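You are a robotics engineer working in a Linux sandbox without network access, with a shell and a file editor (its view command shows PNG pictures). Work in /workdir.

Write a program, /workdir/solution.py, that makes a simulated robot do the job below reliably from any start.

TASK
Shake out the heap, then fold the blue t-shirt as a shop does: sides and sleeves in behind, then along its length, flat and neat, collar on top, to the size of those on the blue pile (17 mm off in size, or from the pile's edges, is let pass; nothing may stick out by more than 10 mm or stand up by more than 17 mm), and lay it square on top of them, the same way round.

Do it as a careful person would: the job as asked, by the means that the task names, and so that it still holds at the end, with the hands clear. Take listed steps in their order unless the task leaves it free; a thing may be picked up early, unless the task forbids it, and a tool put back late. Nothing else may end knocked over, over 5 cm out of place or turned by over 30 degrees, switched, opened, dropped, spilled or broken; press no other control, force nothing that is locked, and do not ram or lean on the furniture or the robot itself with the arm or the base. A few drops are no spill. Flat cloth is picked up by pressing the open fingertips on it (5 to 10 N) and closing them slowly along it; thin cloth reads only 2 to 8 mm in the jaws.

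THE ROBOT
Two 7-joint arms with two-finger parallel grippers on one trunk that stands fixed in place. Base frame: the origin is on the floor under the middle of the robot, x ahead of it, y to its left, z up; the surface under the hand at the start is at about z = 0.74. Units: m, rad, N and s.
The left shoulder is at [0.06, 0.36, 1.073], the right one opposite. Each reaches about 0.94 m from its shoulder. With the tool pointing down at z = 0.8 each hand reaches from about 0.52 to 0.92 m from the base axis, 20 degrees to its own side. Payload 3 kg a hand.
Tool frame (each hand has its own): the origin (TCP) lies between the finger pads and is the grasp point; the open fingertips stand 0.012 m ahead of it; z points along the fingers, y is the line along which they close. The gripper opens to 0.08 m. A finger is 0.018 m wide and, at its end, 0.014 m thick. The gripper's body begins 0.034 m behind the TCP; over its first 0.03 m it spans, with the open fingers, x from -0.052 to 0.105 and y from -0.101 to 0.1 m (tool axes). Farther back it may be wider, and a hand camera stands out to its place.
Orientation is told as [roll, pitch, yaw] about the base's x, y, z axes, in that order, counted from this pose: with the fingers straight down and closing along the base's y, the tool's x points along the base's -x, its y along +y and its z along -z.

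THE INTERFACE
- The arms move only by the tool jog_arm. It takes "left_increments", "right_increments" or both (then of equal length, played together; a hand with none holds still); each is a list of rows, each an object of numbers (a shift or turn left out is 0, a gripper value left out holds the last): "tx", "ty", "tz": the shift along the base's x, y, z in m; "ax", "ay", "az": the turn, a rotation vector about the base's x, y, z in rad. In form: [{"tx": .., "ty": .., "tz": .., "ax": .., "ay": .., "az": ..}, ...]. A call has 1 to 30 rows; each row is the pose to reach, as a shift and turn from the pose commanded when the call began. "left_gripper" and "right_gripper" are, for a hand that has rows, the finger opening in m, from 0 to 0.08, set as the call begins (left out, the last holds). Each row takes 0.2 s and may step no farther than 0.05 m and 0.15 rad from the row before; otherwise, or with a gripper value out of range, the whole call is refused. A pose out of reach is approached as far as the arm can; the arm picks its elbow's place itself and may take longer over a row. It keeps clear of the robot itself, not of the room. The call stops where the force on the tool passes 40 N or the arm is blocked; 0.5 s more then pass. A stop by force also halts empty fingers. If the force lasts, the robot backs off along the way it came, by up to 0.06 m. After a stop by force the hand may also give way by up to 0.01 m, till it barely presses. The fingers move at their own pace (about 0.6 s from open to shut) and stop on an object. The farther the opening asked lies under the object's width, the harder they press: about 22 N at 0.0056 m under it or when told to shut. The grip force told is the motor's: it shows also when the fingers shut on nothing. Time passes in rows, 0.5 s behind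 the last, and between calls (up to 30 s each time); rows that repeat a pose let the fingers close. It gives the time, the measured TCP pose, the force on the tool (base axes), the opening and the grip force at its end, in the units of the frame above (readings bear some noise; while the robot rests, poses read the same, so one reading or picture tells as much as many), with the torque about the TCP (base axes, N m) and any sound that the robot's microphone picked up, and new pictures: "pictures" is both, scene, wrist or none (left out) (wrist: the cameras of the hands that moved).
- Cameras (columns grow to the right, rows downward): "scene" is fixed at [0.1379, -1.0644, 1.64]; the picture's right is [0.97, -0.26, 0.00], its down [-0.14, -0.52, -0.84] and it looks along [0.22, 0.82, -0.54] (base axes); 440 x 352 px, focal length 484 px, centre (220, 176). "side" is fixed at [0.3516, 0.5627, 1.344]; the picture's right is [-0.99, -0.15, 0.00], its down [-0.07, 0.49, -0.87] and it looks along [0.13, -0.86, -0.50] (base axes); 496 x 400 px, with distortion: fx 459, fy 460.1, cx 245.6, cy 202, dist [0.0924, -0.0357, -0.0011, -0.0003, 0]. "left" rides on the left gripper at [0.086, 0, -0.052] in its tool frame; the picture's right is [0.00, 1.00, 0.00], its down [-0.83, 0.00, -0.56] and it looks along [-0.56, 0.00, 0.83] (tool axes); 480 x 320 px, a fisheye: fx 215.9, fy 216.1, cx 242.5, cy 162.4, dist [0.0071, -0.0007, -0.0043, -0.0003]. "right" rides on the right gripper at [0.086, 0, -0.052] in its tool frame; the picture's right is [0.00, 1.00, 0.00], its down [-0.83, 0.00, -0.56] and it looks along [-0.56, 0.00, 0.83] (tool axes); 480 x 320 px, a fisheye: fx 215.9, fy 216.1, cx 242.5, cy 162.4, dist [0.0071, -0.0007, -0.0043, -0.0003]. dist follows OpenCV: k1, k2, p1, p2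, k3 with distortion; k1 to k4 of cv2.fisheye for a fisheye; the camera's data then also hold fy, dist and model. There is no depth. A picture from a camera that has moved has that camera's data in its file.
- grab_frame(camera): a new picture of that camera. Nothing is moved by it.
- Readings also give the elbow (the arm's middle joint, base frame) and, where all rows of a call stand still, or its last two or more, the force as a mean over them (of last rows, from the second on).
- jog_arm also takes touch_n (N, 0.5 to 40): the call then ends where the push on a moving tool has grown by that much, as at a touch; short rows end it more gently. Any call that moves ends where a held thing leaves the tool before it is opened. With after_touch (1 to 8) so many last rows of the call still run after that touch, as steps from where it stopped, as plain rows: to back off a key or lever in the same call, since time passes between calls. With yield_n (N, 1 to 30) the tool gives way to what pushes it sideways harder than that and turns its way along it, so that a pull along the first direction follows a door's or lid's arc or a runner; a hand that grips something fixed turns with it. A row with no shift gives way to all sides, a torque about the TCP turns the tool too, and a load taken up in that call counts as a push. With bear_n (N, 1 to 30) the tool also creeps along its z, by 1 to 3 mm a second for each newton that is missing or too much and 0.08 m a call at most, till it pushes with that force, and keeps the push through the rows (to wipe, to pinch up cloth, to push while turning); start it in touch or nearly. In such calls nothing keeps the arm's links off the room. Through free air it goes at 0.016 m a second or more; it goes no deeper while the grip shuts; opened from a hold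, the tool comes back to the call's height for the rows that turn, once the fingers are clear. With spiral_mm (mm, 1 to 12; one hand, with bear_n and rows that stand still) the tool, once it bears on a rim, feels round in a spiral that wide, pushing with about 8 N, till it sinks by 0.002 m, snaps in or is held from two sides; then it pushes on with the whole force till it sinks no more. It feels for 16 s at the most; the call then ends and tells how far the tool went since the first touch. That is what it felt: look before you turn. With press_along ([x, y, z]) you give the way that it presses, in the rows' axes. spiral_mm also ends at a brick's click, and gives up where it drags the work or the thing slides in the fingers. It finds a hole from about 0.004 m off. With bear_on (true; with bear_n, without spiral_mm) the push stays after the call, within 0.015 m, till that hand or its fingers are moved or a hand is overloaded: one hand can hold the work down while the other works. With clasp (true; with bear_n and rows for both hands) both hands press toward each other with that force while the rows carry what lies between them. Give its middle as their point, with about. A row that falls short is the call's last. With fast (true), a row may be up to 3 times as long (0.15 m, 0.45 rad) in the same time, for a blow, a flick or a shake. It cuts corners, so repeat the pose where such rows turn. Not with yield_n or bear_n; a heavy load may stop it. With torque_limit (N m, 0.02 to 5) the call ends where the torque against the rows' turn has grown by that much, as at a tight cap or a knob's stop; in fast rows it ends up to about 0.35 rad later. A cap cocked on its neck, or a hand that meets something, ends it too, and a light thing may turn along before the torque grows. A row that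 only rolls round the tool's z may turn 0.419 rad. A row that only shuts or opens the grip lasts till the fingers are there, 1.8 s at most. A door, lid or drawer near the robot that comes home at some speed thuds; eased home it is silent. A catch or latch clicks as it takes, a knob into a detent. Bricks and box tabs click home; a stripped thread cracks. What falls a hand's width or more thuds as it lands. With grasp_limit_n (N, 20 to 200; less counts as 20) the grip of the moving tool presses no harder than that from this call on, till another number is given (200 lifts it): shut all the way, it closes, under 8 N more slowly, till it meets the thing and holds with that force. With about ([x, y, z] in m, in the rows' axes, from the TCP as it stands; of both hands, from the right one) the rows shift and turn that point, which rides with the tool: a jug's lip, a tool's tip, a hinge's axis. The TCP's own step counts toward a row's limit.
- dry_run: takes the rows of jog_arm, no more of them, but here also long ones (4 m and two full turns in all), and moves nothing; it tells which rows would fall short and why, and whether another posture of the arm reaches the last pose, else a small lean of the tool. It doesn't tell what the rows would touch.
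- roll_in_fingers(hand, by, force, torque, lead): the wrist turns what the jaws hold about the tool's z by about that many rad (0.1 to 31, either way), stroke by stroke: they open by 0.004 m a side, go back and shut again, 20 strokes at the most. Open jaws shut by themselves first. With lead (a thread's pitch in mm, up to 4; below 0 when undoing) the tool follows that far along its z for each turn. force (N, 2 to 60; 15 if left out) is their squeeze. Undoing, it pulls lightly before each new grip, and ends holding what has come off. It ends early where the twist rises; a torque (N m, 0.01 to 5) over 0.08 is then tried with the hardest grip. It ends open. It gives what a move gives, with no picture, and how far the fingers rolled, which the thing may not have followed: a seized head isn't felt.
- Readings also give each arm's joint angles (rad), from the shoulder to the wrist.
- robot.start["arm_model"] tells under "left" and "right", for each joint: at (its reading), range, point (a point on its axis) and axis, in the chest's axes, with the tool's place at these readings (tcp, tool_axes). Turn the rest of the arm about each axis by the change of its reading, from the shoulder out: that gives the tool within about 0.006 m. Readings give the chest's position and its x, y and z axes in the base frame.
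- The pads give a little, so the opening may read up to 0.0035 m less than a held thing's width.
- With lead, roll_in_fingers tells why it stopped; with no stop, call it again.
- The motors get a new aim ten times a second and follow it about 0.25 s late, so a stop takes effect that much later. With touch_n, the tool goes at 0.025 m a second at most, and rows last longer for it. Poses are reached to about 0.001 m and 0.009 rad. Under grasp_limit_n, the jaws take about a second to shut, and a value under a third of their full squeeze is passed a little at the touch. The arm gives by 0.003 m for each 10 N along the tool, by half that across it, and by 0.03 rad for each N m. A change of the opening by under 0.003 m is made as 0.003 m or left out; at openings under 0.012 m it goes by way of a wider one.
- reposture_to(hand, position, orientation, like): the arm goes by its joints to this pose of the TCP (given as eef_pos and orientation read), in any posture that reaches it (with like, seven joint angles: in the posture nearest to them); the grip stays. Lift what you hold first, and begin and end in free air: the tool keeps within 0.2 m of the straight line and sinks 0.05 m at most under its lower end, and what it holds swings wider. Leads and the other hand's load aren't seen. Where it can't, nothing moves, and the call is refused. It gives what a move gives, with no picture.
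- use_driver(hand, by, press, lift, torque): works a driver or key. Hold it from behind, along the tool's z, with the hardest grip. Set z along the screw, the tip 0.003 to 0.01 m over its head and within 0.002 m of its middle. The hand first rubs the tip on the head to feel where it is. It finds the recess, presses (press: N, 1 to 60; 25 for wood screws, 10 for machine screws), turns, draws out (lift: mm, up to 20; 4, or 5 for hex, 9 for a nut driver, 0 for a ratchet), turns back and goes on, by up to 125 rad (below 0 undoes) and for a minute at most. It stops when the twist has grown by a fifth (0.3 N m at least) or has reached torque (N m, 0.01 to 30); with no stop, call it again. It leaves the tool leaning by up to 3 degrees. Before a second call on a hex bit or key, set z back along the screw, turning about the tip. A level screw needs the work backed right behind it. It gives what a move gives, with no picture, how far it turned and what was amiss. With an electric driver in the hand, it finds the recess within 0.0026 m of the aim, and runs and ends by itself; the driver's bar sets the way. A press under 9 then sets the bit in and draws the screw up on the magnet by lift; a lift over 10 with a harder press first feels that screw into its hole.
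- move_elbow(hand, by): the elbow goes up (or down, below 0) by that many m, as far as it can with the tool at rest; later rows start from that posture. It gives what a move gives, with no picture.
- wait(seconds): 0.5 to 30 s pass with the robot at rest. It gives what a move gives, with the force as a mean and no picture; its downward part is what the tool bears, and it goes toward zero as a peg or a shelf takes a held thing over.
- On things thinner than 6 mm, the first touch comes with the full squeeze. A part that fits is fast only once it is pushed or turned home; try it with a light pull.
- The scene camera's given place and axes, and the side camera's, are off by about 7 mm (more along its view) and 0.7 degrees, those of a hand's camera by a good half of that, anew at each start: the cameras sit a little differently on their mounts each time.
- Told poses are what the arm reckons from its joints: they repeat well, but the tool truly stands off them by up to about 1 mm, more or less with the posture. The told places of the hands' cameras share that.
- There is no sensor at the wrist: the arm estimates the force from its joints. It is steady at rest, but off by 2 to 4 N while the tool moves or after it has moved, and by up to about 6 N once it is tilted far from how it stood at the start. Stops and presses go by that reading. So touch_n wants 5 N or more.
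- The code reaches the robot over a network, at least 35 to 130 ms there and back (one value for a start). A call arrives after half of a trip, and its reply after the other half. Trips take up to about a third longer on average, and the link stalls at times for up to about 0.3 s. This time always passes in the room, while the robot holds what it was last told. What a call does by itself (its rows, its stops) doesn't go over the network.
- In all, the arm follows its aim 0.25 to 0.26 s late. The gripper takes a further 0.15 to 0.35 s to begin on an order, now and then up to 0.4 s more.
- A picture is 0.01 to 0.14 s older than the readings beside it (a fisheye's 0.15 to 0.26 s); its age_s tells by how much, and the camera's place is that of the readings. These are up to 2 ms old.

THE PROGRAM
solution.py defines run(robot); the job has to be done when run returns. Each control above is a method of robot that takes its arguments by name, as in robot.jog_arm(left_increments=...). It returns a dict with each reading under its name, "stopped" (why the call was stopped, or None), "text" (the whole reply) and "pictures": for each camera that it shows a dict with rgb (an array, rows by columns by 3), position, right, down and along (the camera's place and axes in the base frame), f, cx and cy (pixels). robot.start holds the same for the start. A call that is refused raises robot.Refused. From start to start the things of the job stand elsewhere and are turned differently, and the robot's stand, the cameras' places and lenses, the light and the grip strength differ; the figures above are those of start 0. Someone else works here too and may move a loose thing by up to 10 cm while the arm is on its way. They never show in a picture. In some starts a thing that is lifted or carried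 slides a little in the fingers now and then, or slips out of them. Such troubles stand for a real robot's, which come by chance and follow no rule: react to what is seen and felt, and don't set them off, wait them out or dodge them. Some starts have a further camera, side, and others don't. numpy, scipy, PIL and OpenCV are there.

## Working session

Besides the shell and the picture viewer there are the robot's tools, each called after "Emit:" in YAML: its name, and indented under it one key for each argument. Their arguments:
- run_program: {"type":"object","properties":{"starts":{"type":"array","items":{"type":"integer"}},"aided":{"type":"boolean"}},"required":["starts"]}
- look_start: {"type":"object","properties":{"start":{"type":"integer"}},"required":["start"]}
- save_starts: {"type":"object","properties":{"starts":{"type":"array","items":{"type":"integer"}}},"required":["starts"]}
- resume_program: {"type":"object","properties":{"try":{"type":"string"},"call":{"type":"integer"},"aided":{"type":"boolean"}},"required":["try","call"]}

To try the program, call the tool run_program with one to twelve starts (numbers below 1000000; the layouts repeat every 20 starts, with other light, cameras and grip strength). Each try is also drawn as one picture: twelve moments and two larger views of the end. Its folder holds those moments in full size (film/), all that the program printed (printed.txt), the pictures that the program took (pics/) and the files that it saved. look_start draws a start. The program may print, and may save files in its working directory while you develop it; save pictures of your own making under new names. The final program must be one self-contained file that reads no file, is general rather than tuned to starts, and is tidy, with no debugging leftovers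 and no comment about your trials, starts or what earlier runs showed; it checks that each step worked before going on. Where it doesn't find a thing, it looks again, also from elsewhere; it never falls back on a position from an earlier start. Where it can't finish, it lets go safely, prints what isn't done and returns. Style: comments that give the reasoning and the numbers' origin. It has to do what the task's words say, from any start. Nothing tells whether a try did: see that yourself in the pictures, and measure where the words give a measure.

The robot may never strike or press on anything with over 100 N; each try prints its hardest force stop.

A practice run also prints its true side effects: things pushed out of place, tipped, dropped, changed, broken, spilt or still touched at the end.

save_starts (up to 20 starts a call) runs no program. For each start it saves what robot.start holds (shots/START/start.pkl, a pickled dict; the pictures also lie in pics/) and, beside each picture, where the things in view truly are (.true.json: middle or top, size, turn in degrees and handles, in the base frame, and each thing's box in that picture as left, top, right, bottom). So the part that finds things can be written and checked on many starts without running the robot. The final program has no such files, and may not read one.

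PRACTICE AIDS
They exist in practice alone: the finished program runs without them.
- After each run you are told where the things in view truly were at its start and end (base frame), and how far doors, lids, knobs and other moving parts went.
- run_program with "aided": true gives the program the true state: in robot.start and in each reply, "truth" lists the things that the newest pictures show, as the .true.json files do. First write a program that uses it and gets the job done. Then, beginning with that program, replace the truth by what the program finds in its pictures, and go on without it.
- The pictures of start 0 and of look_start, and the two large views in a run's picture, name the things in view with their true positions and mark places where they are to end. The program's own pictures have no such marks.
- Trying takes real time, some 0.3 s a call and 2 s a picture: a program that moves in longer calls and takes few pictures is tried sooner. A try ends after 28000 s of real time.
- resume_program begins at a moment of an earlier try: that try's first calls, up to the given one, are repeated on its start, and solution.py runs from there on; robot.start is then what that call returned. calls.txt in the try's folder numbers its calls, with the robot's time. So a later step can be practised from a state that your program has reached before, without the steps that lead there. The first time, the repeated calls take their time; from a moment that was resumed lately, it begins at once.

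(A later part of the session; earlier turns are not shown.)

```bash
cd /workdir && sed -n 380,760p src/d_job.py
```

```text
        other things; past 0.3 rad the wrists would meet.
        """
        course = bearing(end.along)
        for height, splay in itertools.product((0.022, 0.032, 0.045, 0.065), (0, 0.15, 0.3)):
            holds = [np.r_[end.at(0, v), TABLE + height, course, span] for v in (-0.04, 0)]
            if all(self.table.has_room_for(within_reach(hand, pose), 0.03)
                   for hold in holds for hand, pose in self.hold_poses(hold, splay).items()):
                break
        self.carry(np.r_[end.at(0, height - length - 0.04), TABLE + length, course, span], splay=splay, rest=2)
        self.carry(*holds, splay=splay, step=0.03)
        self.release(HANDS, 0.02 * end.along, lift=0.004)
        self.laid = end.along

    def shake_out(self, corners=()):
        """From any tangle to the shirt laid out double along its diagonal.

        The lowest point of a hanging shirt is a hem corner or a cuff, and hung from that, the
        lowest is the cuff or corner opposite. Where corners are known, as (hand, tip), it begins
        with one; each side of the shirt then stays with its hand from here to the folding site.
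        """
        shirt = self.table.shirt
        hand = self.pinch_off_pile() if shirt is None else self.pinch_tip([*corners, *rim_tips(shirt)])
        for turn in range(1 if corners else 0, 5):
            self.trail(hand)
            self.covered = False
            hand = OTHER[hand]
            self.pinch_far_end(hand)
            self.note_twist()
            if turn > 0:
                self.hang(0.33)
                span = self.stretch(DIAGONAL)
                if span > 0.4 or turn == 4:     # no nearer pair of corners spans that much
                    break
            self.arms.stay([OTHER[hand]], opening=0.06)
            self.arms.move(self.arms.shifted([OTHER[hand]], (0, -0.05 * SIDE[hand], 0.05)))
        self.shake(HANDS)
        # Either end may be the cuff; the other cuff then lies 0.31 m behind the line, off its middle.
        shape = [(side * u, v, room) for side in (1, -1)
                 for u, v, room in ((0.25, 0, 0.06), (0.11, -0.31, 0.07), (0.2, -0.15, 0))]
        places = [Frame((self.table.edge + x, self.middle + y), heading(course))
                  for course in (0, 0.2, -0.2, 0.4, -0.4, 0.55, -0.55) for x in (0.36, 0.38, 0.4, 0.34)
                  for y in np.arange(-0.08, 0.08, 0.01)]
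        self.lay(self.table.best_place(places, shape), span, 0.31)

    def lay_by_cuffs(self, pairs):
        """Hangs the shirt by its cuffs, which opens it, and lays it down with the hem toward the robot."""
        if not self.pinch_pair(pairs):
            return False
        self.hang(0.40)
        span = self.stretch(DIAGONAL)
        # It hangs only as far as the cuffs are from the hem; a lesser span means that it is held otherwise.
        self.lay(Frame((min(self.table.edge + 0.43, 0.72), self.middle), (1, 0)), span, 0.34 if span > 0.4 else 0.38)
        return True

    def turn_over(self, corners):
        """Hangs a shirt that lies face up by its hem corners and lays it face down on the folding site.

        As it is lifted, its sleeves droop toward its back. So they end on top if they curl, where
        they can be swept open; without the turn they would end underneath, out of reach.
        """
        if not self.pinch_pair([corners]):
            return False
        self.hang(0.29)
        span = self.stretch(0.302)      # the hem's width, less what lies beyond the fingers
        self.lay(Frame(self.site().origin - [0.015, 0], (1, 0)), span, 0.41)
        return True

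    @staticmethod
    def hand_for(frame, side):
        return "left" if side * frame.across[1] > 0 else "right"

    def open_sleeve(self, frame, side):
        """Sweeps outward just over a sleeve, which unrolls its end if that has curled over onto it."""
        hand, start = self.hand_for(frame, side), frame.at(side * 0.12, 0.325)
        course = unit(side * frame.across - 0.45 * frame.along)     # square to the line that a sleeve curls along
        for length in (0.11, 0.09, 0.07):
            try:    # the room is checked 0.015 m farther out, for the cloth that the fingers push along
                pose = self.pinch_pose(hand, start + (length + 0.015) * course, bearing(-course), 0.025)
            except Setback:
                continue
            begin, end = (np.r_[start + run * course, pose[2] + 0.008, pose[3:]] for run in (0, length))
            self.approach({hand: begin}, 0.025)
            self.arms.move({hand: begin})
            self.arms.move({hand: end}, {hand: end + [0, 0, 0.04, 0, 0, 0]}, step=0.015)
            return

    def flat_frame(self, frame):
        """The frame of the open shirt, if its body lies flat on the folding site."""
        frame, misfit = settle(self.table.shirt, frame, firm_edges({}))
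        site = self.site()
        on_site = np.linalg.norm(frame.at(0, 0.2) - site.at(0, 0.2)) < 0.05 and frame.along @ site.along > 0.97
        flat = np.percentile(np.abs(misfit), 90) < 0.008 and np.abs(misfit).max() < 0.02
        return frame if on_site and flat else None

    def make_ready(self, frame):
        """Opens the sleeves of a shirt that lies face down; gives its frame if it can then be folded as it lies."""
        # A tip that stays turned in by up to 0.03 m is no thicker than the pinch leaves it anyway.
        for sweeps_left, turned_in in ((2, 0.012), (1, 0.028), (0, 0.028)):
            frame = self.flat_frame(frame)
            if frame is None:
                break
            curled = [side for side in (1, -1)
                      if abs(frame.local(cuff_tip(self.table.shirt, frame, side))[0]) < CUFF_TIP[0] - turned_in]
            if not curled:
                return frame
            if sweeps_left:
                for side in curled:
                    self.open_sleeve(frame, side)
                self.look()
        return None

    def spread_out(self):
        """Works on the shirt till it lies open and face down on the folding site; gives its frame there.

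        It goes from a heap to doubled, to open and face up, to face down; after each step it is
        looked at, and the next is chosen from how it lies.
        """
        lays_left, setbacks = 0, 0
        for _ in range(24):
            try:
                self.look()
                self.middle = self.site().origin[1]
                shirt, corners, pairs = self.table.shirt, [], []
                hem = None if shirt is None else find_hem(shirt)
                face_up = hem and shows_front(shirt, self.table.white, hem)
                if hem:
                    frame = None if face_up else self.make_ready(hem)
                    if frame:
                        return frame
                    corners = [sided_tips(self.table.shirt, hem, face_up, tip_of) for tip_of in (hem_corner, cuff_tip)]
                    pairs = corners[1:]
                elif lays_left and shirt is not None and area(shirt) > 0.05:    # a heap covers 0.03 m^2
                    pairs = loose_pairs(shirt, self.laid)
                if setbacks < 2 and (face_up and self.turn_over(corners[0]) or lays_left and self.lay_by_cuffs(pairs)):
                    lays_left = max(lays_left - 1, 0)
                else:
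                    self.shake_out([choice for tips in corners for choice in sorted(
                        tips.items(), key=lambda choice: np.linalg.norm(from_shoulder(*choice)))])
                    lays_left = 4
                setbacks = 0
            except Setback:
                setbacks += 1
                self.let_go()
        raise GiveUp("the shirt could not be spread out")

    # ------------------------------------------------------------------------------- folding

    def track(self, frame, folds):
        """Looks again, and gives the frame of the partly folded shirt as it lies now."""
        self.look()
        frame, misfit = settle(self.table.shirt, frame, firm_edges(folds))
        if np.median(np.abs(misfit)) > 0.008:
            raise Setback("the shirt no longer lies as it was folded")
        return frame

    def arc(self, ends):
        """Takes pinched cloth over to the poses ends, on half an ellipse: low, so that the rest stays lying."""
        angles = np.linspace(0, np.pi, 17)[1:]
        paths = {}
        for hand, end in ends.items():
            start = self.arms.pose(hand)
            rise = 0.3 * np.linalg.norm((end - start)[:2])
            paths[hand] = [start + (end - start) * (1 - np.cos(angle)) / 2 + [0, 0, rise * np.sin(angle), 0, 0, 0]
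                           for angle in angles]
        self.arms.follow(paths)
        self.check_hold(ends)

    def square_pinch(self, frame, side, place):
        """A pose at place that closes square to the side folds, within 37 degrees; None if there is no room for one.

        A ridge that is pinched up across the fold would be too stiff to turn over.
        """
        yaw = bearing(-frame.along)
        with suppress(Setback):
            pose = self.pinch_pose(self.hand_for(frame, side), place, yaw, 0.03)
            return pose if abs(np.sin(pose[3] - yaw)) < 0.6 else None

    def push_in(self, frame, side):
        """Slides a sleeve inward under the fingertips if a hand has no room at its cuff; False if it has."""
        shirt, hand, inward = self.table.shirt, self.hand_for(frame, side), -side * frame.across
        tip = cuff_tip(shirt, frame, side)
        for way in np.arange(0, 0.065, 0.008):
            if self.square_pinch(frame, side, just_inside(shirt, tip) + way * inward) is not None:
                break
        if way == 0:
            return False
        pose = self.pinch_pose(hand, just_inside(shirt, tip, 0.08), bearing(-inward), 0.025)
        self.approach({hand: pose}, 0.025)
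        self.bear_down({hand: pose}, 0, force=5)
        self.arms.move(self.arms.shifted([hand], np.r_[(way + 0.008) * inward, 0]), step=0.015, rest=1, bear_n=5)
        self.arms.move(self.arms.shifted([hand], (0, 0, 0.07)))
        return True

    def fold_over(self, frame, tip, home, line, height):
        """Takes a tip of the cloth, which lay at home (u, v) when flat, to its mirror image in the line at u = line.

        It is also pulled 0.012 m toward the collar, which keeps the side seam taut and so the fold straight.
        """
        side = np.sign(home[0])
        hand = self.hand_for(frame, side)
        for radius in np.arange(0.028, 0.125, 0.012):   # farther in, if there is no room at the tip
            pose = self.square_pinch(frame, side, just_inside(self.table.shirt, tip, radius))
            if pose is not None:
                break
        else:
            raise Setback("no room for a hand at the shirt's side")
        self.pinch({hand: pose}, 0.03)
        u, v = frame.local(frame.at(*home) + pose[:2] - tip)
        self.arc({hand: pose_at(frame.at(2 * side * line - u, v + 0.012), TABLE + height, pose[3])})
        self.release([hand], -0.015 * side * frame.across)

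    def smooth_tip(self, hand, back, thickness):
        """The pinch has left a tip crumpled, this far back from the hand; shut jaws pressed on it and opened spread it."""
        pose = self.arms.pose(hand)
        self.arms.stay([hand], opening=0)
        self.bear_down({hand: pose_at(pose[:2] + back, TABLE + FINGERTIP, pose[3])}, thickness, force=5)
        self.arms.follow({hand: [self.arms.pose(hand)] * 4}, opening=0.04, bear_n=5)
        self.arms.move(self.arms.shifted([hand], (0, 0, 0.07)))

    def fold_side(self, frame, side, folds):
        """Folds in one side, by its hem corner and then by its sleeve; gives the shirt's frame after that.

        The pinch takes up cloth, which brings the fold 0.013 m inside the line that the hand is
        mirrored in, and 0.02 m at the hem. That is left a little narrower, to hide under the collar half.
        """
        goal, height = self.strip_width / 2, 0.033
        if folds:   # the second fold makes up for what the first has missed by, and ends on top of its sleeve
            goal -= np.clip(np.median(folds[-side][COLLAR_HALF]) - goal, -0.01, 0.01)
            height += 0.006
        folds[side] = None

        def cuff_reach():
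            return abs(frame.local(cuff_tip(self.table.shirt, frame, side))[0])
        corner, reach = hem_corner(self.table.shirt, frame, side), cuff_reach()
        self.fold_over(frame, corner, frame.local(corner), goal + 0.011, 0.028)
        frame = self.track(frame, folds)
        # A sleeve may lie askew or slack, so only a tip that stays turned in counts as shorter.
        cuff = side * min(max(reach, cuff_reach()), CUFF_TIP[0] + 0.005), CUFF_TIP[1] - 0.01
        if self.push_in(frame, side):
            frame = self.track(frame, folds)
        self.fold_over(frame, cuff_tip(self.table.shirt, frame, side), cuff, goal + 0.013, height)
        self.smooth_tip(self.hand_for(frame, side), 0.01 * side * frame.across, height - 0.028)
        frame = self.track(frame, folds)
        folds[side] = flank(self.table.shirt, frame, side, STATIONS)
        return frame

    def fold_sides(self, frame):
        """Folds both sides onto the back; gives the frame of the strip's middle line, and its width."""
        folds = {}
        for side in (1, -1):
            frame = self.fold_side(frame, side, folds)
        axis, flanks = strip_axis(self.table.shirt, frame)
        width = np.median(flanks.sum(axis=0)[COLLAR_HALF])
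        self.require(abs(width - self.strip_width) < 0.014, "the shirt is not folded to the pile's width")
        self.require(flanks.max() < width / 2 + 0.012, "a side of the shirt is not folded straight")
        return axis, width

    def poses_across(self, middle, course, width):
        """Both hands' poses on the table near the two sides of the folded shirt, the jaws closing along its length."""
        self.twist = {hand: -SIDE[hand] * QUARTER for hand in HANDS}
        span = max(width - 0.032, 0.15)     # any nearer, and the wrists would meet
        return self.hold_poses(np.r_[middle, TABLE + FINGERTIP, course, span], -0.1)

    def fold_length(self, frame, width):
        """Creases the strip's sides, takes it by the shoulders and lays its collar half over the hem half."""
        course = bearing(-frame.along)
        self.pat([self.poses_across(frame.at(0, v), course, width) for v in (0.09, 0.24)], 0.06, 0.006)
        self.pinch(self.poses_across(frame.at(0, SHOULDER_TOP[1]), course, width), 0.04, 0.005)
        span = self.shared_hold()[4]
        line = COLLAR_TIP[1] - self.length + 0.005      # the fold comes 0.01 m nearer the hem, and takes up 0.005 m
        self.arc(self.hold_poses(np.r_[frame.at(0, 2 * line - SHOULDER_TOP[1]), TABLE + 0.04, course, span], NARROW))
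        self.release(HANDS, -0.02 * frame.along)

    # ------------------------------------------------------------------------------ stacking

    def inspect_packet(self, frame):
        """Checks the folded shirt; gives the frame at the middle of its fold, pointing to the collar, and its width."""
        self.look(apart=0.16)       # from more nearly above, as the packet is thick
        rim = outline(self.table.shirt)
        u, v = frame.local(rim)
        edge = (np.abs(u) < 0.065) & (v > 0.12)
        if not edge.any() or v.max() > 0.26:
            raise Setback("the shirt is not folded along its length")
        slope, offset = np.polyfit(u[edge], v[edge], 1)
        fold = Frame(frame.at(0, offset), slope * frame.across - frame.along)
        left, right = (flank(self.table.shirt, fold, side, (0.03, 0.05, 0.07)).mean() for side in (1, -1))
        fold = Frame(fold.at((left - right) / 2, 0), fold.along)

        if area(self.table.white & self.table.shirt) < 0.002:   # a third of the emblem
            raise Setback("the folded shirt does not show its front")
        # The collar lies rumpled till the shirt has hung once more, so the length is taken from where the fold is.
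        self.require(abs(COLLAR_TIP[1] - 0.005 - offset - self.length) < 0.015, "the shirt is not folded to the pile's length")
        # Hung by a skewed fold, the two halves would swing apart by twice its angle.
        self.require(abs(slope) < 0.06, "the fold across the shirt is askew")
        self.require(np.ptp(fold.local(rim)[0]) < self.width + 0.02, "something sticks out of the folded shirt")
        return fold, left + right

    def emblem_on_pile(self, height):
        """A view by the right hand's camera at this height over the pile, and the emblem in it or None."""
        view = View(self.picture("right"), self.error["right"], self.pile.top + height)
        return view, view.emblem_near(self.pile.emblem, 0.13)

    def stack(self, fold, width):
        """Lifts the packet by its fold, so that both halves hang straight, and lays it on the pile collar first."""
        self.measure_pile(np.r_[self.pile.emblem, self.pile.top])
        self.pinch(self.poses_across(fold.at(0, 0.017), bearing(fold.along), width), 0.04, 0.007)
        start = self.shared_hold()
        self.carry(*(start + np.r_[0.17 * (1 - np.cos(angle)) * fold.along, 0.3 * np.sin(angle), 0, 0]
                     for angle in np.linspace(0, QUARTER, 8)[1:]), splay=NARROW, step=0.03)

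        def hold(v, height):    # the pile's ridges stand 0.006 m over its emblem
            return np.r_[self.pile.at(0, v), self.pile.top + 0.006 + height, bearing(self.pile.along), start[4]]
        self.covered, self.laid = True, None
        self.carry(hold(0.135, 0.28), hold(0.135, 0.24), splay=NARROW, step=0.03, rest=4)
        emblem = self.emblem_on_pile(0)[1]
        if emblem is not None and np.linalg.norm(emblem - self.pile.emblem) > 0.012:
            self.covered = False
            raise Setback("the pile has been moved")
        # The collar, 0.22 m under the hands, lands a little beyond its place and is drawn back to it,
        # which leaves no slack. Once patted flat, the fold lies 0.024 m behind the fingers.
        self.carry(hold(0.024 - self.length / 2, 0.03), splay=NARROW, step=0.02)
        self.release(HANDS)
        # Two pats side by side put the fingertips 0.047 m apart across the shirt; pressed, it is 0.017 m thick.
        yaw = unwound("right", self.pile.origin, bearing(self.pile.along))
        self.pat([{"right": pose_at(self.pile.at(u * (-1) ** row, v), self.pile.top + FINGERTIP, yaw)}
                  for row, v in enumerate(np.arange(-0.09, 0.08, 0.04)) for u in (-0.023, 0.023)], 0.08, 0.017)

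    def inspect_stack(self):
        """Checks from above that the shirt lies on the pile like the one under it."""
        pile = self.pile
        self.go({"right": camera_over(pile.origin, 1.12, tilt=0.2), "left": self.parked("left")})
        view, emblem = self.emblem_on_pile(0.02)
        self.require(emblem is not None and np.linalg.norm(emblem - pile.emblem) < 0.035,
                     "the shirt does not lie on the pile with its front in place")
        cloth = blobs(view.cloth & (np.linalg.norm(MAP_XY - pile.origin, axis=-1) < 0.22), 0)
        u, v = pile.local(outline(cloth[0])) if cloth else (np.inf, np.inf)
        self.require(max(np.max(np.abs(u)) - self.width / 2, np.max(np.abs(v)) - self.length / 2) < 0.02,
                     "the shirt stands out over the pile's edge")

    def do(self):
        """Any step that goes wrong leaves the shirt on the table, and the job begins anew from there."""
        self.measure_pile(self.calibrate())
        for _ in range(5):
            try:
                frame, width = self.fold_sides(self.spread_out())
                self.fold_length(frame, width)
                self.stack(*self.inspect_packet(frame))
                return self.inspect_stack()
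            except Setback as setback:
                print(f"Beginning anew: {setback}.")
                self.faults.clear()
                self.let_go()
        raise GiveUp("no fold came out right")


def run(robot):
    job = Job(robot)
    try:
        job.do()
        print("Not fully done: " + "; ".join(job.faults) + "." if job.faults else "The shirt lies folded on the pile.")
    except (Setback, GiveUp) as reason:
        print(f"Not done: the shirt is not folded on the pile, because {reason}.")
        with suppress(Setback):
            job.let_go()
    with suppress(Setback):
        job.go({hand: job.parked(hand) for hand in HANDS})
```

View /workdir/view/m.png

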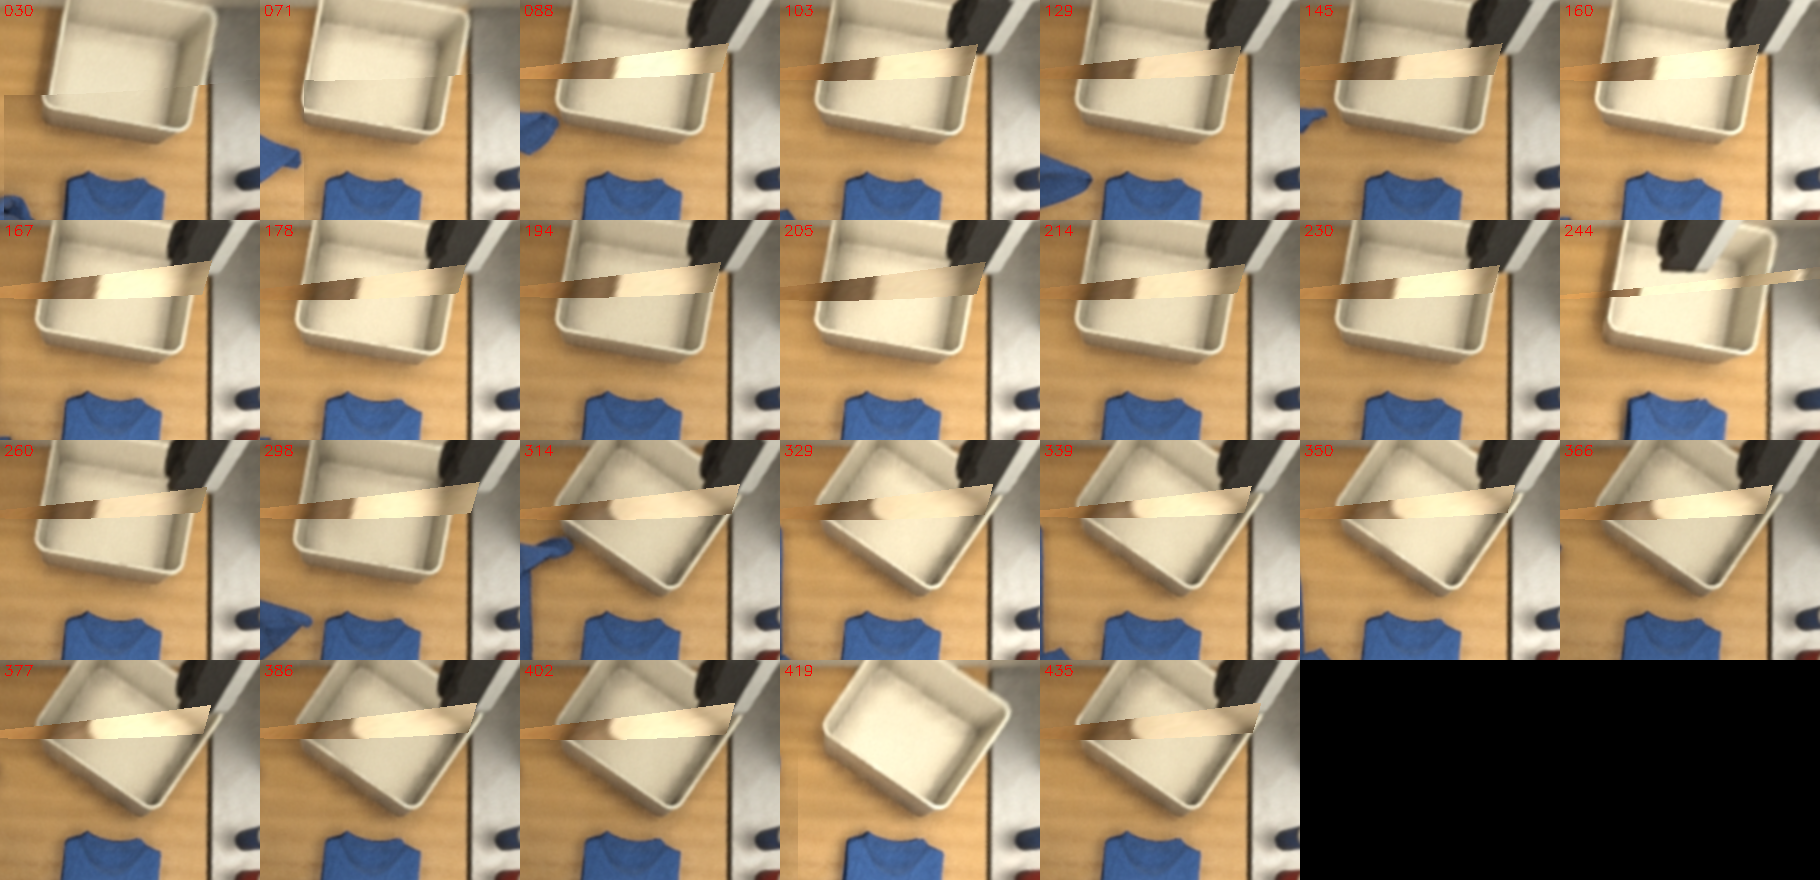

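```bash
cd /workdir && ls; ls runs 2>/dev/null | tail -12; cat dev/hook.py; cat dev/sum.sh
```

```text
dev
pics
runs
shots
solution.py
src
start0
view
030_start31
031_start21
032_start21
033_start21
034_start40
034_start42
034_start43
034_start44
034_start47
034_start50
034_start53
034_start59


# ---- development logging (not part of the final program)
import time as _time, json as _json
_LOG = open('log.txt', 'w'); _T0 = _time.time(); _N = [0]
def log(*a): print(*a, file=_LOG, flush=True)
_call = Arms.call
def _logged(self, name, **kw):
    try: res = _call(self, name, **kw)
    except Setback as e:
        _N[0] += 1; log(f'[{_N[0]}] REFUSED', e); raise
    _N[0] += 1; s = self.state
    import sys
    f = sys._getframe(1); chain = []
    while f is not None and len(chain) < 8:
        if f.f_code.co_name not in ('follow', 'move', 'dash', 'stay', 'run', '<module>', '<dictcomp>', 'wrapper'): chain.append(f.f_code.co_name)
        if f.f_code.co_name == 'run': break
        f = f.f_back
    if name == 'grab_frame': log(f"[{_N[0]}] snap {kw['camera']} {'<'.join(chain[:3])}")
    else:
        log(f"[{_N[0]}] {'<'.join(chain[:3])} {name if name != 'jog_arm' else ''} t={s['time']} real={_time.time()-_T0:.0f}", *[f"{h[0].upper()}{np.round(self.pose(h), 3).tolist()} w={s[h+'_width']} F={s[h+'_contact_force']}" for h in HANDS if h + '_increments' in kw or kw.get('hand') == h], 'STOP ' + str(res['stopped']) if res.get('stopped') else '')
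        extra = [l for l in res['text'].split('\n') if l and not l.startswith(('time', 'left_', 'right_', 'chest', 'pictures', 'truth', 'left joints', 'right joints', 'stops so'))]
        if extra: log('      TEXT', extra)
        log('      Q', s['left_joint angles'], s['right_joint angles'])
    t = res.get('truth')
    if t and name == 'grab_frame':
        for o in (t['things'] if isinstance(t, dict) else t):
            if 't-shirt' in o['name']: log('   TRUTH', _json.dumps({k: v for k, v in o.items() if k != 'box'}))
    return res
Arms.call = _logged
def overlay(job, tag='', pts=()):
    try:
        T = job.table; V = T._views
        near = np.argmin([np.abs(MAP_XY[..., 1] - v.eye[1]) + 9 * ~v.seen + 1e-3 * i for i, v in enumerate(V)], axis=0)
        im = np.clip(np.take_along_axis(np.stack([v.colour for v in V]), near[None, ..., None], 0)[0], 0, 255).astype(np.uint8)[..., ::-1].copy()
        np.savez_compressed('map_%03d.npz' % _N[0], im=im, shirt=T.shirt if T.shirt is not None else T.things & False, things=T.things, white=T.white, edge=T.edge, middle=job.middle)
    except Exception as e: log('overlay failed', e)
_tinit = Table.__init__
def _tinit2(self, views, *a): self._views = views; _tinit(self, views, *a)
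Table.__init__ = _tinit2
class OutOfTime(Exception): pass
_LIMIT = [4000]
def mm(a): return np.round(1000 * np.asarray(a, float)).astype(int).tolist()
def _wrap(name):
    f = getattr(Job, name)
    def wrapper(self, *a, **k):
        if name in ('shake_out', 'lay_by_cuffs', 'turn_over') and _time.time() - _T0 > _LIMIT[0]: raise OutOfTime
        if name not in ('look', 'flat_frame', 'track', 'stretch', 'inspect_packet', 'fold_over', 'require', 'emblem_on_pile'): log(f'>>> {name} at call {_N[0]} t={self.arms.state["time"]}', *(['sided'] if name == 'shake_out' and a and a[0] else [a[1]] if name in ('open_sleeve', 'push_in') else []))
        try: r = f(self, *a, **k)
        except Setback as e:
            log(f'!!! {name} at call {_N[0]}: {e}'); raise
        if name == 'look': overlay(self); log(f'=== look at call {_N[0]} area={0 if self.table.shirt is None else area(self.table.shirt):.4f}')
        if name == 'calibrate': log('    ERROR', _json.dumps({h: e.round(5).tolist() for h, e in self.error.items()}))
        if name == 'fold_sides': log('    STRIP', mm(r[0].origin), 'width', mm(r[1]), mm(strip_axis(self.table.shirt, r[0])[1].sum(0)), 'off', mm(np.diff(strip_axis(self.table.shirt, r[0])[1], axis=0)[0] / 2))
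        if name == 'fold_over': log('    OVER tip', mm(a[0].local(a[1])), 'home', mm(a[2]), 'line', mm(a[3]), 'end', mm(a[0].local(self.arms.pose(self.hand_for(a[0], np.sign(a[2][0])))[:2])), 'yaw off', round(float(np.degrees(wrap(self.arms.pose(self.hand_for(a[0], np.sign(a[2][0])))[3] - bearing(-a[0].along))))))
        if name == 'stretch': log(f'    -> span {r:.3f}')
        if name == 'measure_pile': log('    PILE', _json.dumps({k: np.round(v, 4).tolist() for k, v in vars(self.pile).items()}))
        if name == 'flat_frame':
            fr, mis = settle(self.table.shirt, a[0], firm_edges({})); log('    -> flat' if r else '    -> notflat', round(np.degrees(wrap(bearing(fr.along) - np.pi))), mm([np.percentile(abs(mis), 90), abs(mis).max()]), mm([abs(fr.local(cuff_tip(self.table.shirt, fr, s))[0]) for s in (1, -1)]), 'hem', mm([fr.local(hem_corner(self.table.shirt, fr, s))[1] for s in (1, -1)]))
        if name in ('turn_over', 'lay_by_cuffs') and not r: log('    -> no pair')
        if name in ('track', 'spread_out'):
            log('    FRAME', _N[0], mm(r.origin), round(np.degrees(wrap(bearing(r.along) - np.pi)), 1), list(a[1]) if a else '')
            for s in (1, -1): log('    FLANK', s, mm(flank(self.table.shirt, r, s, np.arange(0.01, 0.41, 0.03))))
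        if name == 'require' and not a[0]: log('!!! fault', a[1])
        if name == 'emblem_on_pile':
            log('    EMBLEM', a[0], None if r[1] is None else mm(self.pile.local(r[1])), mm(self.pile.local(self.pile.emblem)))
            if a[0]:
                u, v = self.pile.local(outline(blobs(r[0].cloth & (np.linalg.norm(MAP_XY - self.pile.origin, axis=-1) < 0.22), 0)[0])); log('    ONPILE', mm([u.min(), u.max(), v.min(), v.max()]))
        if name == 'inspect_packet':
            u, v = r[0].local(outline(self.table.shirt)); log('    PACKET', mm([u.min(), u.max(), v.min(), v.max()]))
        if name == 'inspect_packet': log('    FOLD', mm(r[0].origin), round(np.degrees(bearing(r[0].along)), 1), 'width', mm(r[1]), 'at v', mm(a[0].local(r[0].origin)), 'skew', round(np.degrees(wrap(bearing(r[0].along) - bearing(-a[0].along))), 1))
        return r
    setattr(Job, name, wrapper)
for _n in 'look flat_frame track stretch measure_pile calibrate shake_out spread_out lay_by_cuffs turn_over let_go fold_sides fold_side fold_length inspect_packet require emblem_on_pile inspect_stack stack open_sleeve push_in fold_over'.split():
    if hasattr(Job, _n): _wrap(_n)
_shows = shows_front
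def shows_front(shirt, white, hem):
    r = _shows(shirt, white, hem); log('    -> ' + ('U' if r else 'D'), round(np.degrees(bearing(hem.along)))); return r
#!/bin/bash
r=$1; shift
for s in "$@"; do echo -n "s$s: "; grep -E '^(>>>|!!!|    -> )' /workdir/runs/${r}_start$s/log.txt | grep -vE 'calibrate|measure_pile|spread_out|let_go' | sed -e 's/at call //' -e 's/ t=.*//' -e "s/'it is //g; s/'//g; s/lay_by_//; s/a sleeve is turned in/sleeve/; s/off the site/off/" | cut -c1-90 | tr '\n' '|' | sed -e 's/>>> //g' -e 's/  */ /g' -e 's/ -> //g'; grep -oE 't=[0-9.]+ real=[0-9]+' /workdir/runs/${r}_start$s/log.txt | tail -1; done
```

```bash
cd /workdir && awk '/^\[(29[89]|30[0-9]|31[0-4])\]/,/^\[315\]/' runs/034_start53/log.txt | grep -vE '^\s+Q|TRUTH' | head -50 | cut -c1-330
```

```text
[298] snap right picture<look<spread_out
=== look at call 298 area=0.0794
>>> lay_by_cuffs at call 298 t=563.6
[299] go<approach<pinch  t=566.7 real=3208 L[0.526, 0.148, 0.93, -1.413, -0.059, 0.392] w=0.0348 F=[0.1, 0.0, 0.4] R[0.597, -0.292, 0.93, 1.993, 0.032, -0.076] w=0.0348 F=[2.3, 1.2, 0.1] 
[300] bear_down<pinch<pinch_pair  t=568.4 real=3212 L[0.526, 0.148, 0.759, -1.409, -0.067, 0.395] w=0.0348 F=[1.4, 0.9, -0.3] R[0.597, -0.292, 0.759, 1.995, 0.03, -0.074] w=0.0348 F=[-0.9, 2.0, 2.6] 
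[301] bear_down<pinch<pinch_pair  t=569.8 real=3224 L[0.526, 0.148, 0.757, -1.409, -0.06, 0.396] w=0.0345 F=[1.2, -0.7, 7.2] R[0.597, -0.292, 0.757, 1.995, 0.035, -0.072] w=0.0348 F=[-1.7, 2.1, 5.7] 
[302] pinch<pinch_pair<lay_by_cuffs  t=571.8 real=3239 L[0.527, 0.149, 0.758, -1.408, -0.062, 0.398] w=0.0032 F=[1.6, -0.3, 6.7] R[0.597, -0.292, 0.757, 1.995, 0.037, -0.071] w=0.0038 F=[0.9, 0.8, 7.2] 
[303] carry<hang<lay_by_cuffs  t=575.8 real=3274 L[0.421, 0.146, 1.337, -1.567, -0.004, -0.002] w=0.0032 F=[0.5, -0.8, -1.1] R[0.421, -0.255, 1.337, 1.839, -0.01, 0.001] w=0.0038 F=[0.5, 2.0, -1.4] 
[304] shake<hang<lay_by_cuffs  t=577.9 real=3292 L[0.421, 0.146, 1.337, -1.567, -0.004, -0.0] w=0.0032 F=[1.2, -0.2, -0.4] R[0.421, -0.255, 1.337, 1.832, -0.007, -0.002] w=0.0038 F=[2.6, 0.6, 1.2] 
[305] carry<stretch<lay_by_cuffs  t=579.6 real=3300 L[0.421, 0.173, 1.336, -1.567, -0.004, -0.002] w=0.0032 F=[0.4, -1.4, -0.6] R[0.421, -0.282, 1.337, 1.842, 0.001, -0.003] w=0.0038 F=[-1.2, 3.2, 0.3] 
    -> span 0.455
[306] carry<lay<lay_by_cuffs  t=582.0 real=3311 L[0.406, 0.172, 1.081, -1.569, 0.003, 0.302] w=0.0032 F=[-0.3, -1.2, -0.4] R[0.405, -0.283, 1.08, 1.834, 0.002, -0.298] w=0.0038 F=[1.0, 2.1, -1.0] 
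[307] carry<lay<lay_by_cuffs  t=586.4 real=3336 L[0.719, 0.172, 0.804, -1.564, 0.001, 0.299] w=0.0032 F=[0.0, -0.3, -0.6] R[0.72, -0.282, 0.806, 1.836, 0.001, -0.296] w=0.0038 F=[1.7, 3.0, -2.3] 
[308] release<lay<lay_by_cuffs  t=587.6 real=3341 L[0.719, 0.172, 0.804, -1.564, 0.001, 0.299] w=0.0302 F=[0.5, -0.4, -0.2] R[0.72, -0.282, 0.806, 1.834, 0.0, -0.296] w=0.0296 F=[1.9, 0.5, -1.6] 
[309] release<lay<lay_by_cuffs  t=589.6 real=3346 L[0.739, 0.173, 0.874, -1.566, 0.001, 0.297] w=0.0302 F=[1.0, -0.4, 0.2] R[0.74, -0.282, 0.875, 1.836, 0.001, -0.296] w=0.0296 F=[2.1, -0.3, 0.1] 
[310] rise<go<look  t=591.1 real=3347 L[0.739, 0.173, 0.929, -1.565, 0.002, 0.298] w=0.0302 F=[0.4, -0.4, 0.5] R[0.74, -0.282, 0.93, 1.834, 0.0, -0.296] w=0.0296 F=[1.7, -0.2, 0.2] 
[311] go<look<spread_out  t=594.1 real=3349 L[0.596, 0.244, 1.145, -0.001, -0.313, 0.002] w=0.08 F=[1.1, -0.7, -0.4] R[0.596, -0.355, 1.144, 0.002, -0.314, 0.004] w=0.08 F=[-0.9, 1.3, -0.8] 
[312] straighten_elbow<look<spread_out reposture_to t=595.6 real=3350 L[0.596, 0.244, 1.145, -0.001, -0.313, 0.0] w=0.08 F=[0.2, -0.6, -0.8] 
[313] snap left picture<look<spread_out
[314] snap right picture<look<spread_out
=== look at call 314 area=0.1086
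    -> U 3
>>> turn_over at call 314 t=595.6
[315] go<approach<pinch  t=598.3 real=3354 L[0.44, 0.082, 0.93, -1.529, 0.005, 0.001] w=0.0348 F=[1.0, -0.9, -0.4] R[0.452, -0.208, 0.93, 1.614, 0.002, -0.005] w=0.0351 F=[2.3, 0.9, -0.4] 
```

```bash
cd /workdir && dev/sum.sh 034 40 42 43 44 47 50 53 59; cat dev/seq.py; cat dev/data.py
```

```text
s40: shake_out 28|span 0.455|cuffs 68|span 0.379|U 86|turn_over 85|no pair|cuffs 85|no pair|shake_out 85|span 0.455|cuffs 113|span 0.455|U 7|turn_over 129|span 0.301|D 178|flat -2 [4, 7] [245, 200] hem [-3, -6]|open_sleeve 144|flat -2 [3, 6] [247, 245] hem [-1, -3]|fold_sides 151|fold_side 151|push_in 163|fold_side 180|push_in 191|fold_length 218|stack 235|inspect_stack 252|t=481.0 real=2723
s42: shake_out 29|span 0.455|cuffs 67|!!! stretch 74: a move was stopped: stopped in row 5 (right hand): the held thing left the|!!! cuffs 74: a move was stopped: stopped in row 5 (right hand): the held thing left the t|cuffs 83|no pair|shake_out 83|span 0.454|cuffs 121|span 0.455|D 5|notflat -178 [31, 67] [249, 239] hem [98, 116]|cuffs 137|no pair|shake_out 137|span 0.455|cuffs 166|!!! stretch 173: a move was stopped: stopped in row 4 (right hand): the force on the tool |!!! cuffs 173: a move was stopped: stopped in row 4 (right hand): the force on the tool ch|cuffs 183|no pair|shake_out 183|span 0.454|U -27|turn_over 223|span 0.301|U 177|turn_over 238|no pair|cuffs 238|no pair|shake_out 238|span 0.456|cuffs 266|span 0.455|U 3|turn_over 282|span 0.302|D -177|flat 3 [3, 4] [245, 201] hem [-3, -2]|open_sleeve 297|flat 3 [3, 4] [245, 248] hem [2, -4]|fold_sides 304|fold_side 304|push_in 315|fold_side 331|push_in 342|fold_length 368|stack 382|inspect_stack 399|t=808.9 real=4579
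s43: shake_out 29|span 0.455|cuffs 70|span 0.455|U 3|turn_over 86|span 0.301|D -177|flat 2 [2, 4] [235, 244] hem [-4, -3]|fold_sides 105|fold_side 105|push_in 121|fold_side 152|push_in 166|fold_length 197|!!! fault the fold across the shirt is askew|stack 214|inspect_stack 231|t=395.2 real=2202
s44: shake_out 29|span 0.455|cuffs 67|span 0.363|U -7|turn_over 84|span 0.301|D -178|flat 5 [7, 9] [227, 237] hem [37, 22]|open_sleeve 99|flat 6 [6, 11] [239, 242] hem [43, 18]|fold_sides 106|fold_side 106|push_in 117|fold_side 133|push_in 144|!!! fault a side of the shirt is not folded straight|fold_length 160|!!! fault something sticks out of the folded shirt|stack 174|inspect_stack 191|t=357.7 real=2161
s47: shake_out 28|span 0.454|U -32|turn_over 66|span 0.301|U 178|turn_over 82|no pair|cuffs 82|no pair|shake_out 82|span 0.454|cuffs 109|span 0.455|U -3|turn_over 125|span 0.301|D 178|flat 0 [3, 4] [235, 215] hem [4, -7]|open_sleeve 140|flat 0 [3, 4] [235, 249] hem [4, -6]|fold_sides 147|fold_side 147|push_in 158|fold_side 174|push_in 185|fold_length 210|stack 224|!!! stack 232: jog_arm was refused: row 13 steps farther than a row can; nothing moved|shake_out 239|span 0.455|cuffs 278|span 0.382|cuffs 294|span 0.454|!!! cuffs 303: a move was stopped: stopped in row 15 (right hand): the force on the tool p|cuffs 311|no pair|shake_out 311|span 0.455|cuffs 350|span 0.455|U 1|!!! out of time|t=721.8 real=4039
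s50: shake_out 28|span 0.454|cuffs 70|span 0.375|cuffs 88|span 0.454|cuffs 104|span 0.455|U -1|turn_over 120|span 0.302|D -178|flat 1 [4, 6] [247, 247] hem [-5, -2]|fold_sides 138|fold_side 138|push_in 152|fold_side 171|push_in 185|fold_length 216|!!! fault the fold across the shirt is askew|stack 233|!!! stack 241: jog_arm was refused: row 15 steps farther than a row can; nothing moved|shake_out 248|span 0.454|cuffs 289|span 0.368|cuffs 307|span 0.454|cuffs 322|span 0.367|D 84|notflat -90 [27, 45] [160, 180] hem [47, 25]|cuffs 340|no pair|shake_out 340|span 0.455|cuffs 369|span 0.455|U -3|!!! out of time|t=701.9 real=4082
s53: shake_out 30|span 0.455|cuffs 71|span 0.455|U -2|turn_over 88|span 0.301|U -176|turn_over 103|no pair|cuffs 103|no pair|shake_out 103|span 0.454|cuffs 129|span 0.455|U 3|turn_over 145|span 0.301|D 179|flat -2 [3, 7] [242, 209] hem [-2, 4]|open_sleeve 160|flat -2 [3, 7] [241, 247] hem [5, 4]|fold_sides 167|fold_side 167|push_in 178|fold_side 194|push_in 205|fold_length 230|!!! fault the fold across the shirt is askew|stack 244|!!! stack 252: jog_arm was refused: row 15 steps farther than a row can; nothing moved|shake_out 260|span 0.455|cuffs 298|span 0.455|U 3|turn_over 314|span 0.302|D -179|flat 0 [7, 10] [218, 206] hem [3, 14]|open_sleeve 329|open_sleeve 332|flat -1 [7, 10] [248, 248] hem [9, 15]|fold_sides 339|fold_side 339|push_in 350|fold_side 366|push_in 377|!!! fault a side of the shirt is not folded straight|fold_length 402|!!! fault the fold across the shirt is askew|!!! fault something sticks out of the folded shirt|stack 419|!!! stack 427: jog_arm was refused: row 14 steps farther than a row can; nothing moved|!!! out of time|t=812.5 real=4288
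s59: shake_out 28|span 0.455|cuffs 67|span 0.454|U -3|turn_over 83|span 0.301|U 179|turn_over 98|no pair|cuffs 98|no pair|shake_out 98|span 0.454|cuffs 125|span 0.395|cuffs 143|span 0.455|cuffs 158|span 0.334|cuffs 174|span 0.454|shake_out 191|span 0.455|cuffs 232|span 0.350|cuffs 250|span 0.455|cuffs 267|span 0.369|cuffs 284|no pair|shake_out 284|span 0.454|!!! out of time|t=657.2 real=4022
# seq.py width run_start:call,call,... : maps (no overlay) at these calls, one row each
import sys,glob; sys.path[:0]=['/tmp','/workdir/dev']
from dv import *
w=int(sys.argv[1]); rows=[]
for a in sys.argv[2:]:
    d,sel=a.split(':'); fs=sorted(glob.glob(f'/workdir/runs/{d}/map_*.npz')); num=lambda f:int(f[-7:-4])
    if '-' in sel: lo,hi=map(int,sel.split('-')); fs=[f for f in fs if lo<=num(f)<=hi]
    else: fs=[f for f in fs if str(num(f)) in sel.split(',')]
    ims=[]
    for f in fs:
        z=np.load(f); e=float(z['edge']); m=float(z['middle'])
        r0,r1=(int((x-MAP_ORIGIN[0])/CELL) for x in (e-0.02,e+0.6)); c0,c1=(int((y-MAP_ORIGIN[1])/CELL) for y in (m-0.31,m+0.31))
        im=cv2.resize((255*(z['im'][r0:r1,c0:c1][::-1,::-1]/255)**0.85).astype(np.uint8),(w,w),interpolation=cv2.INTER_CUBIC); cv2.putText(im,f'{d[-7:]} {num(f)}',(2,12),0,0.45,(0,0,0),1); ims.append(im)
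    rows.append(ims)
n=max(map(len,rows)); cv2.imwrite('/workdir/view/m.png',np.vstack([np.hstack(r+[np.zeros((w,w,3),np.uint8)]*(n-len(r))) for r in rows]))
import sys,glob,re,json; sys.path[:0]=['/tmp','/workdir/dev']
from dv import *
def states(pats):
    """(name, map, truth, step before, step after) for every look"""
    for pat in pats:
        for d in sorted(glob.glob('/workdir/runs/%s_start*'%pat)):
            T=None; prev=''; out=[]
            for l in open(d+'/log.txt'):
                if 'TRUTH' in l:
                    o=json.loads(l.split('TRUTH')[1])
                    if o['name']=='blue t-shirt': T=o
                elif l.startswith('>>> '):
                    n=l.split()[1]
                    if n not in ('spread_out','measure_pile','calibrate'):
                        if out and not out[-1][4]: out[-1][4]=n
                        prev=n+(' sided' if 'sided' in l else '')
                elif l.startswith('=== look'):
                    c=int(l.split()[4]); f=d+'/map_%03d.npz'%c
                    if os.path.exists(f): out.append([d[-11:].replace('_start',' s').strip('/')+' %d'%c,f,T,prev,''])
            yield from out
def tile(f,txt,dots=(),w=245,polys=()):
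    z=np.load(f); e=float(z['edge']); m=float(z['middle'])
    im=(255*(z['im']/255)**0.85).astype(np.uint8).copy()
    for P,c in polys: cv2.polylines(im,[np.round((np.array(P)-MAP_ORIGIN)/CELL)[:,::-1].astype(np.int32)],True,c,1)
    for p,c in dots:
        r,cc=np.round((np.array(p[:2])-MAP_ORIGIN)/CELL).astype(int); cv2.circle(im,(int(cc),int(r)),3,c,-1)
    r0,r1=(int((x-MAP_ORIGIN[0])/CELL) for x in (e-0.02,e+0.6)); c0,c1=(int((y-MAP_ORIGIN[1])/CELL) for y in (m-0.31,m+0.31))
    im=cv2.resize(im[r0:r1,c0:c1][::-1,::-1],(w,w),interpolation=cv2.INTER_AREA); cv2.putText(im,txt,(2,12),0,0.42,(0,0,0),1); return im
def sheet(tiles,n=8):
    while len(tiles)%n: tiles.append(np.zeros_like(tiles[0]))
    cv2.imwrite('/workdir/view/m.png',np.vstack([np.hstack(tiles[i:i+n]) for i in range(0,len(tiles),n)]))
def tdots(T): return [] if not T else list(zip(T['own_corners'],[(0,0,255)]*2+[(0,255,0)]*2))+[(T['neck'],(0,255,255))]
if __name__=='__main__':
    sheet([tile(f,n+(' S' if 'sided' in p else ''),tdots(T)) for n,f,T,p,a in states(sys.argv[2:]) if p.startswith(sys.argv[1])])
```

```bash
cd /workdir && python3 dev/seq.py 330 034_start42:223,238,282,297 034_start47:66,82,125,140 034_start53:88,103,145,160 034_start59:83,98
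```

```text
(no output)
```

View /workdir/view/m.png

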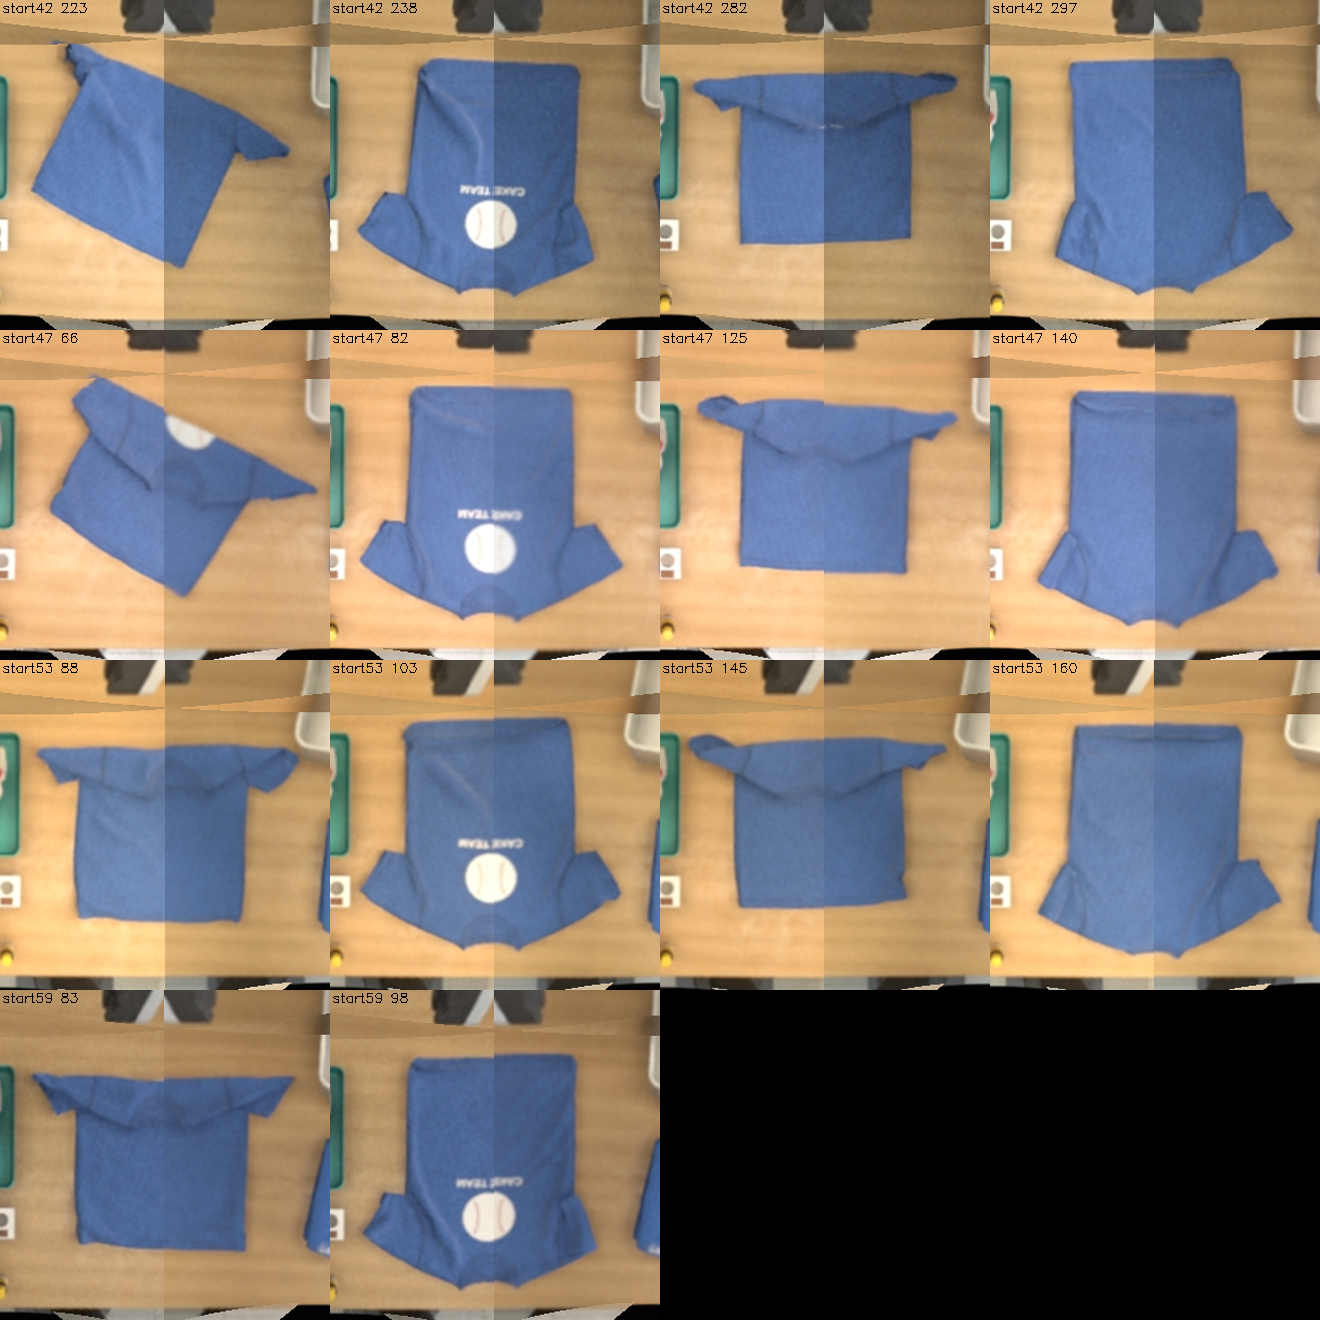

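```bash
cd /workdir && python3 dev/seq.py 200 034_start59:120-300 034_start50:60-125 034_start50:280-390 034_start47:270-370 034_start42:60-190 034_start40:60-130 034_start44:60-110
```

```text
(no output)
```

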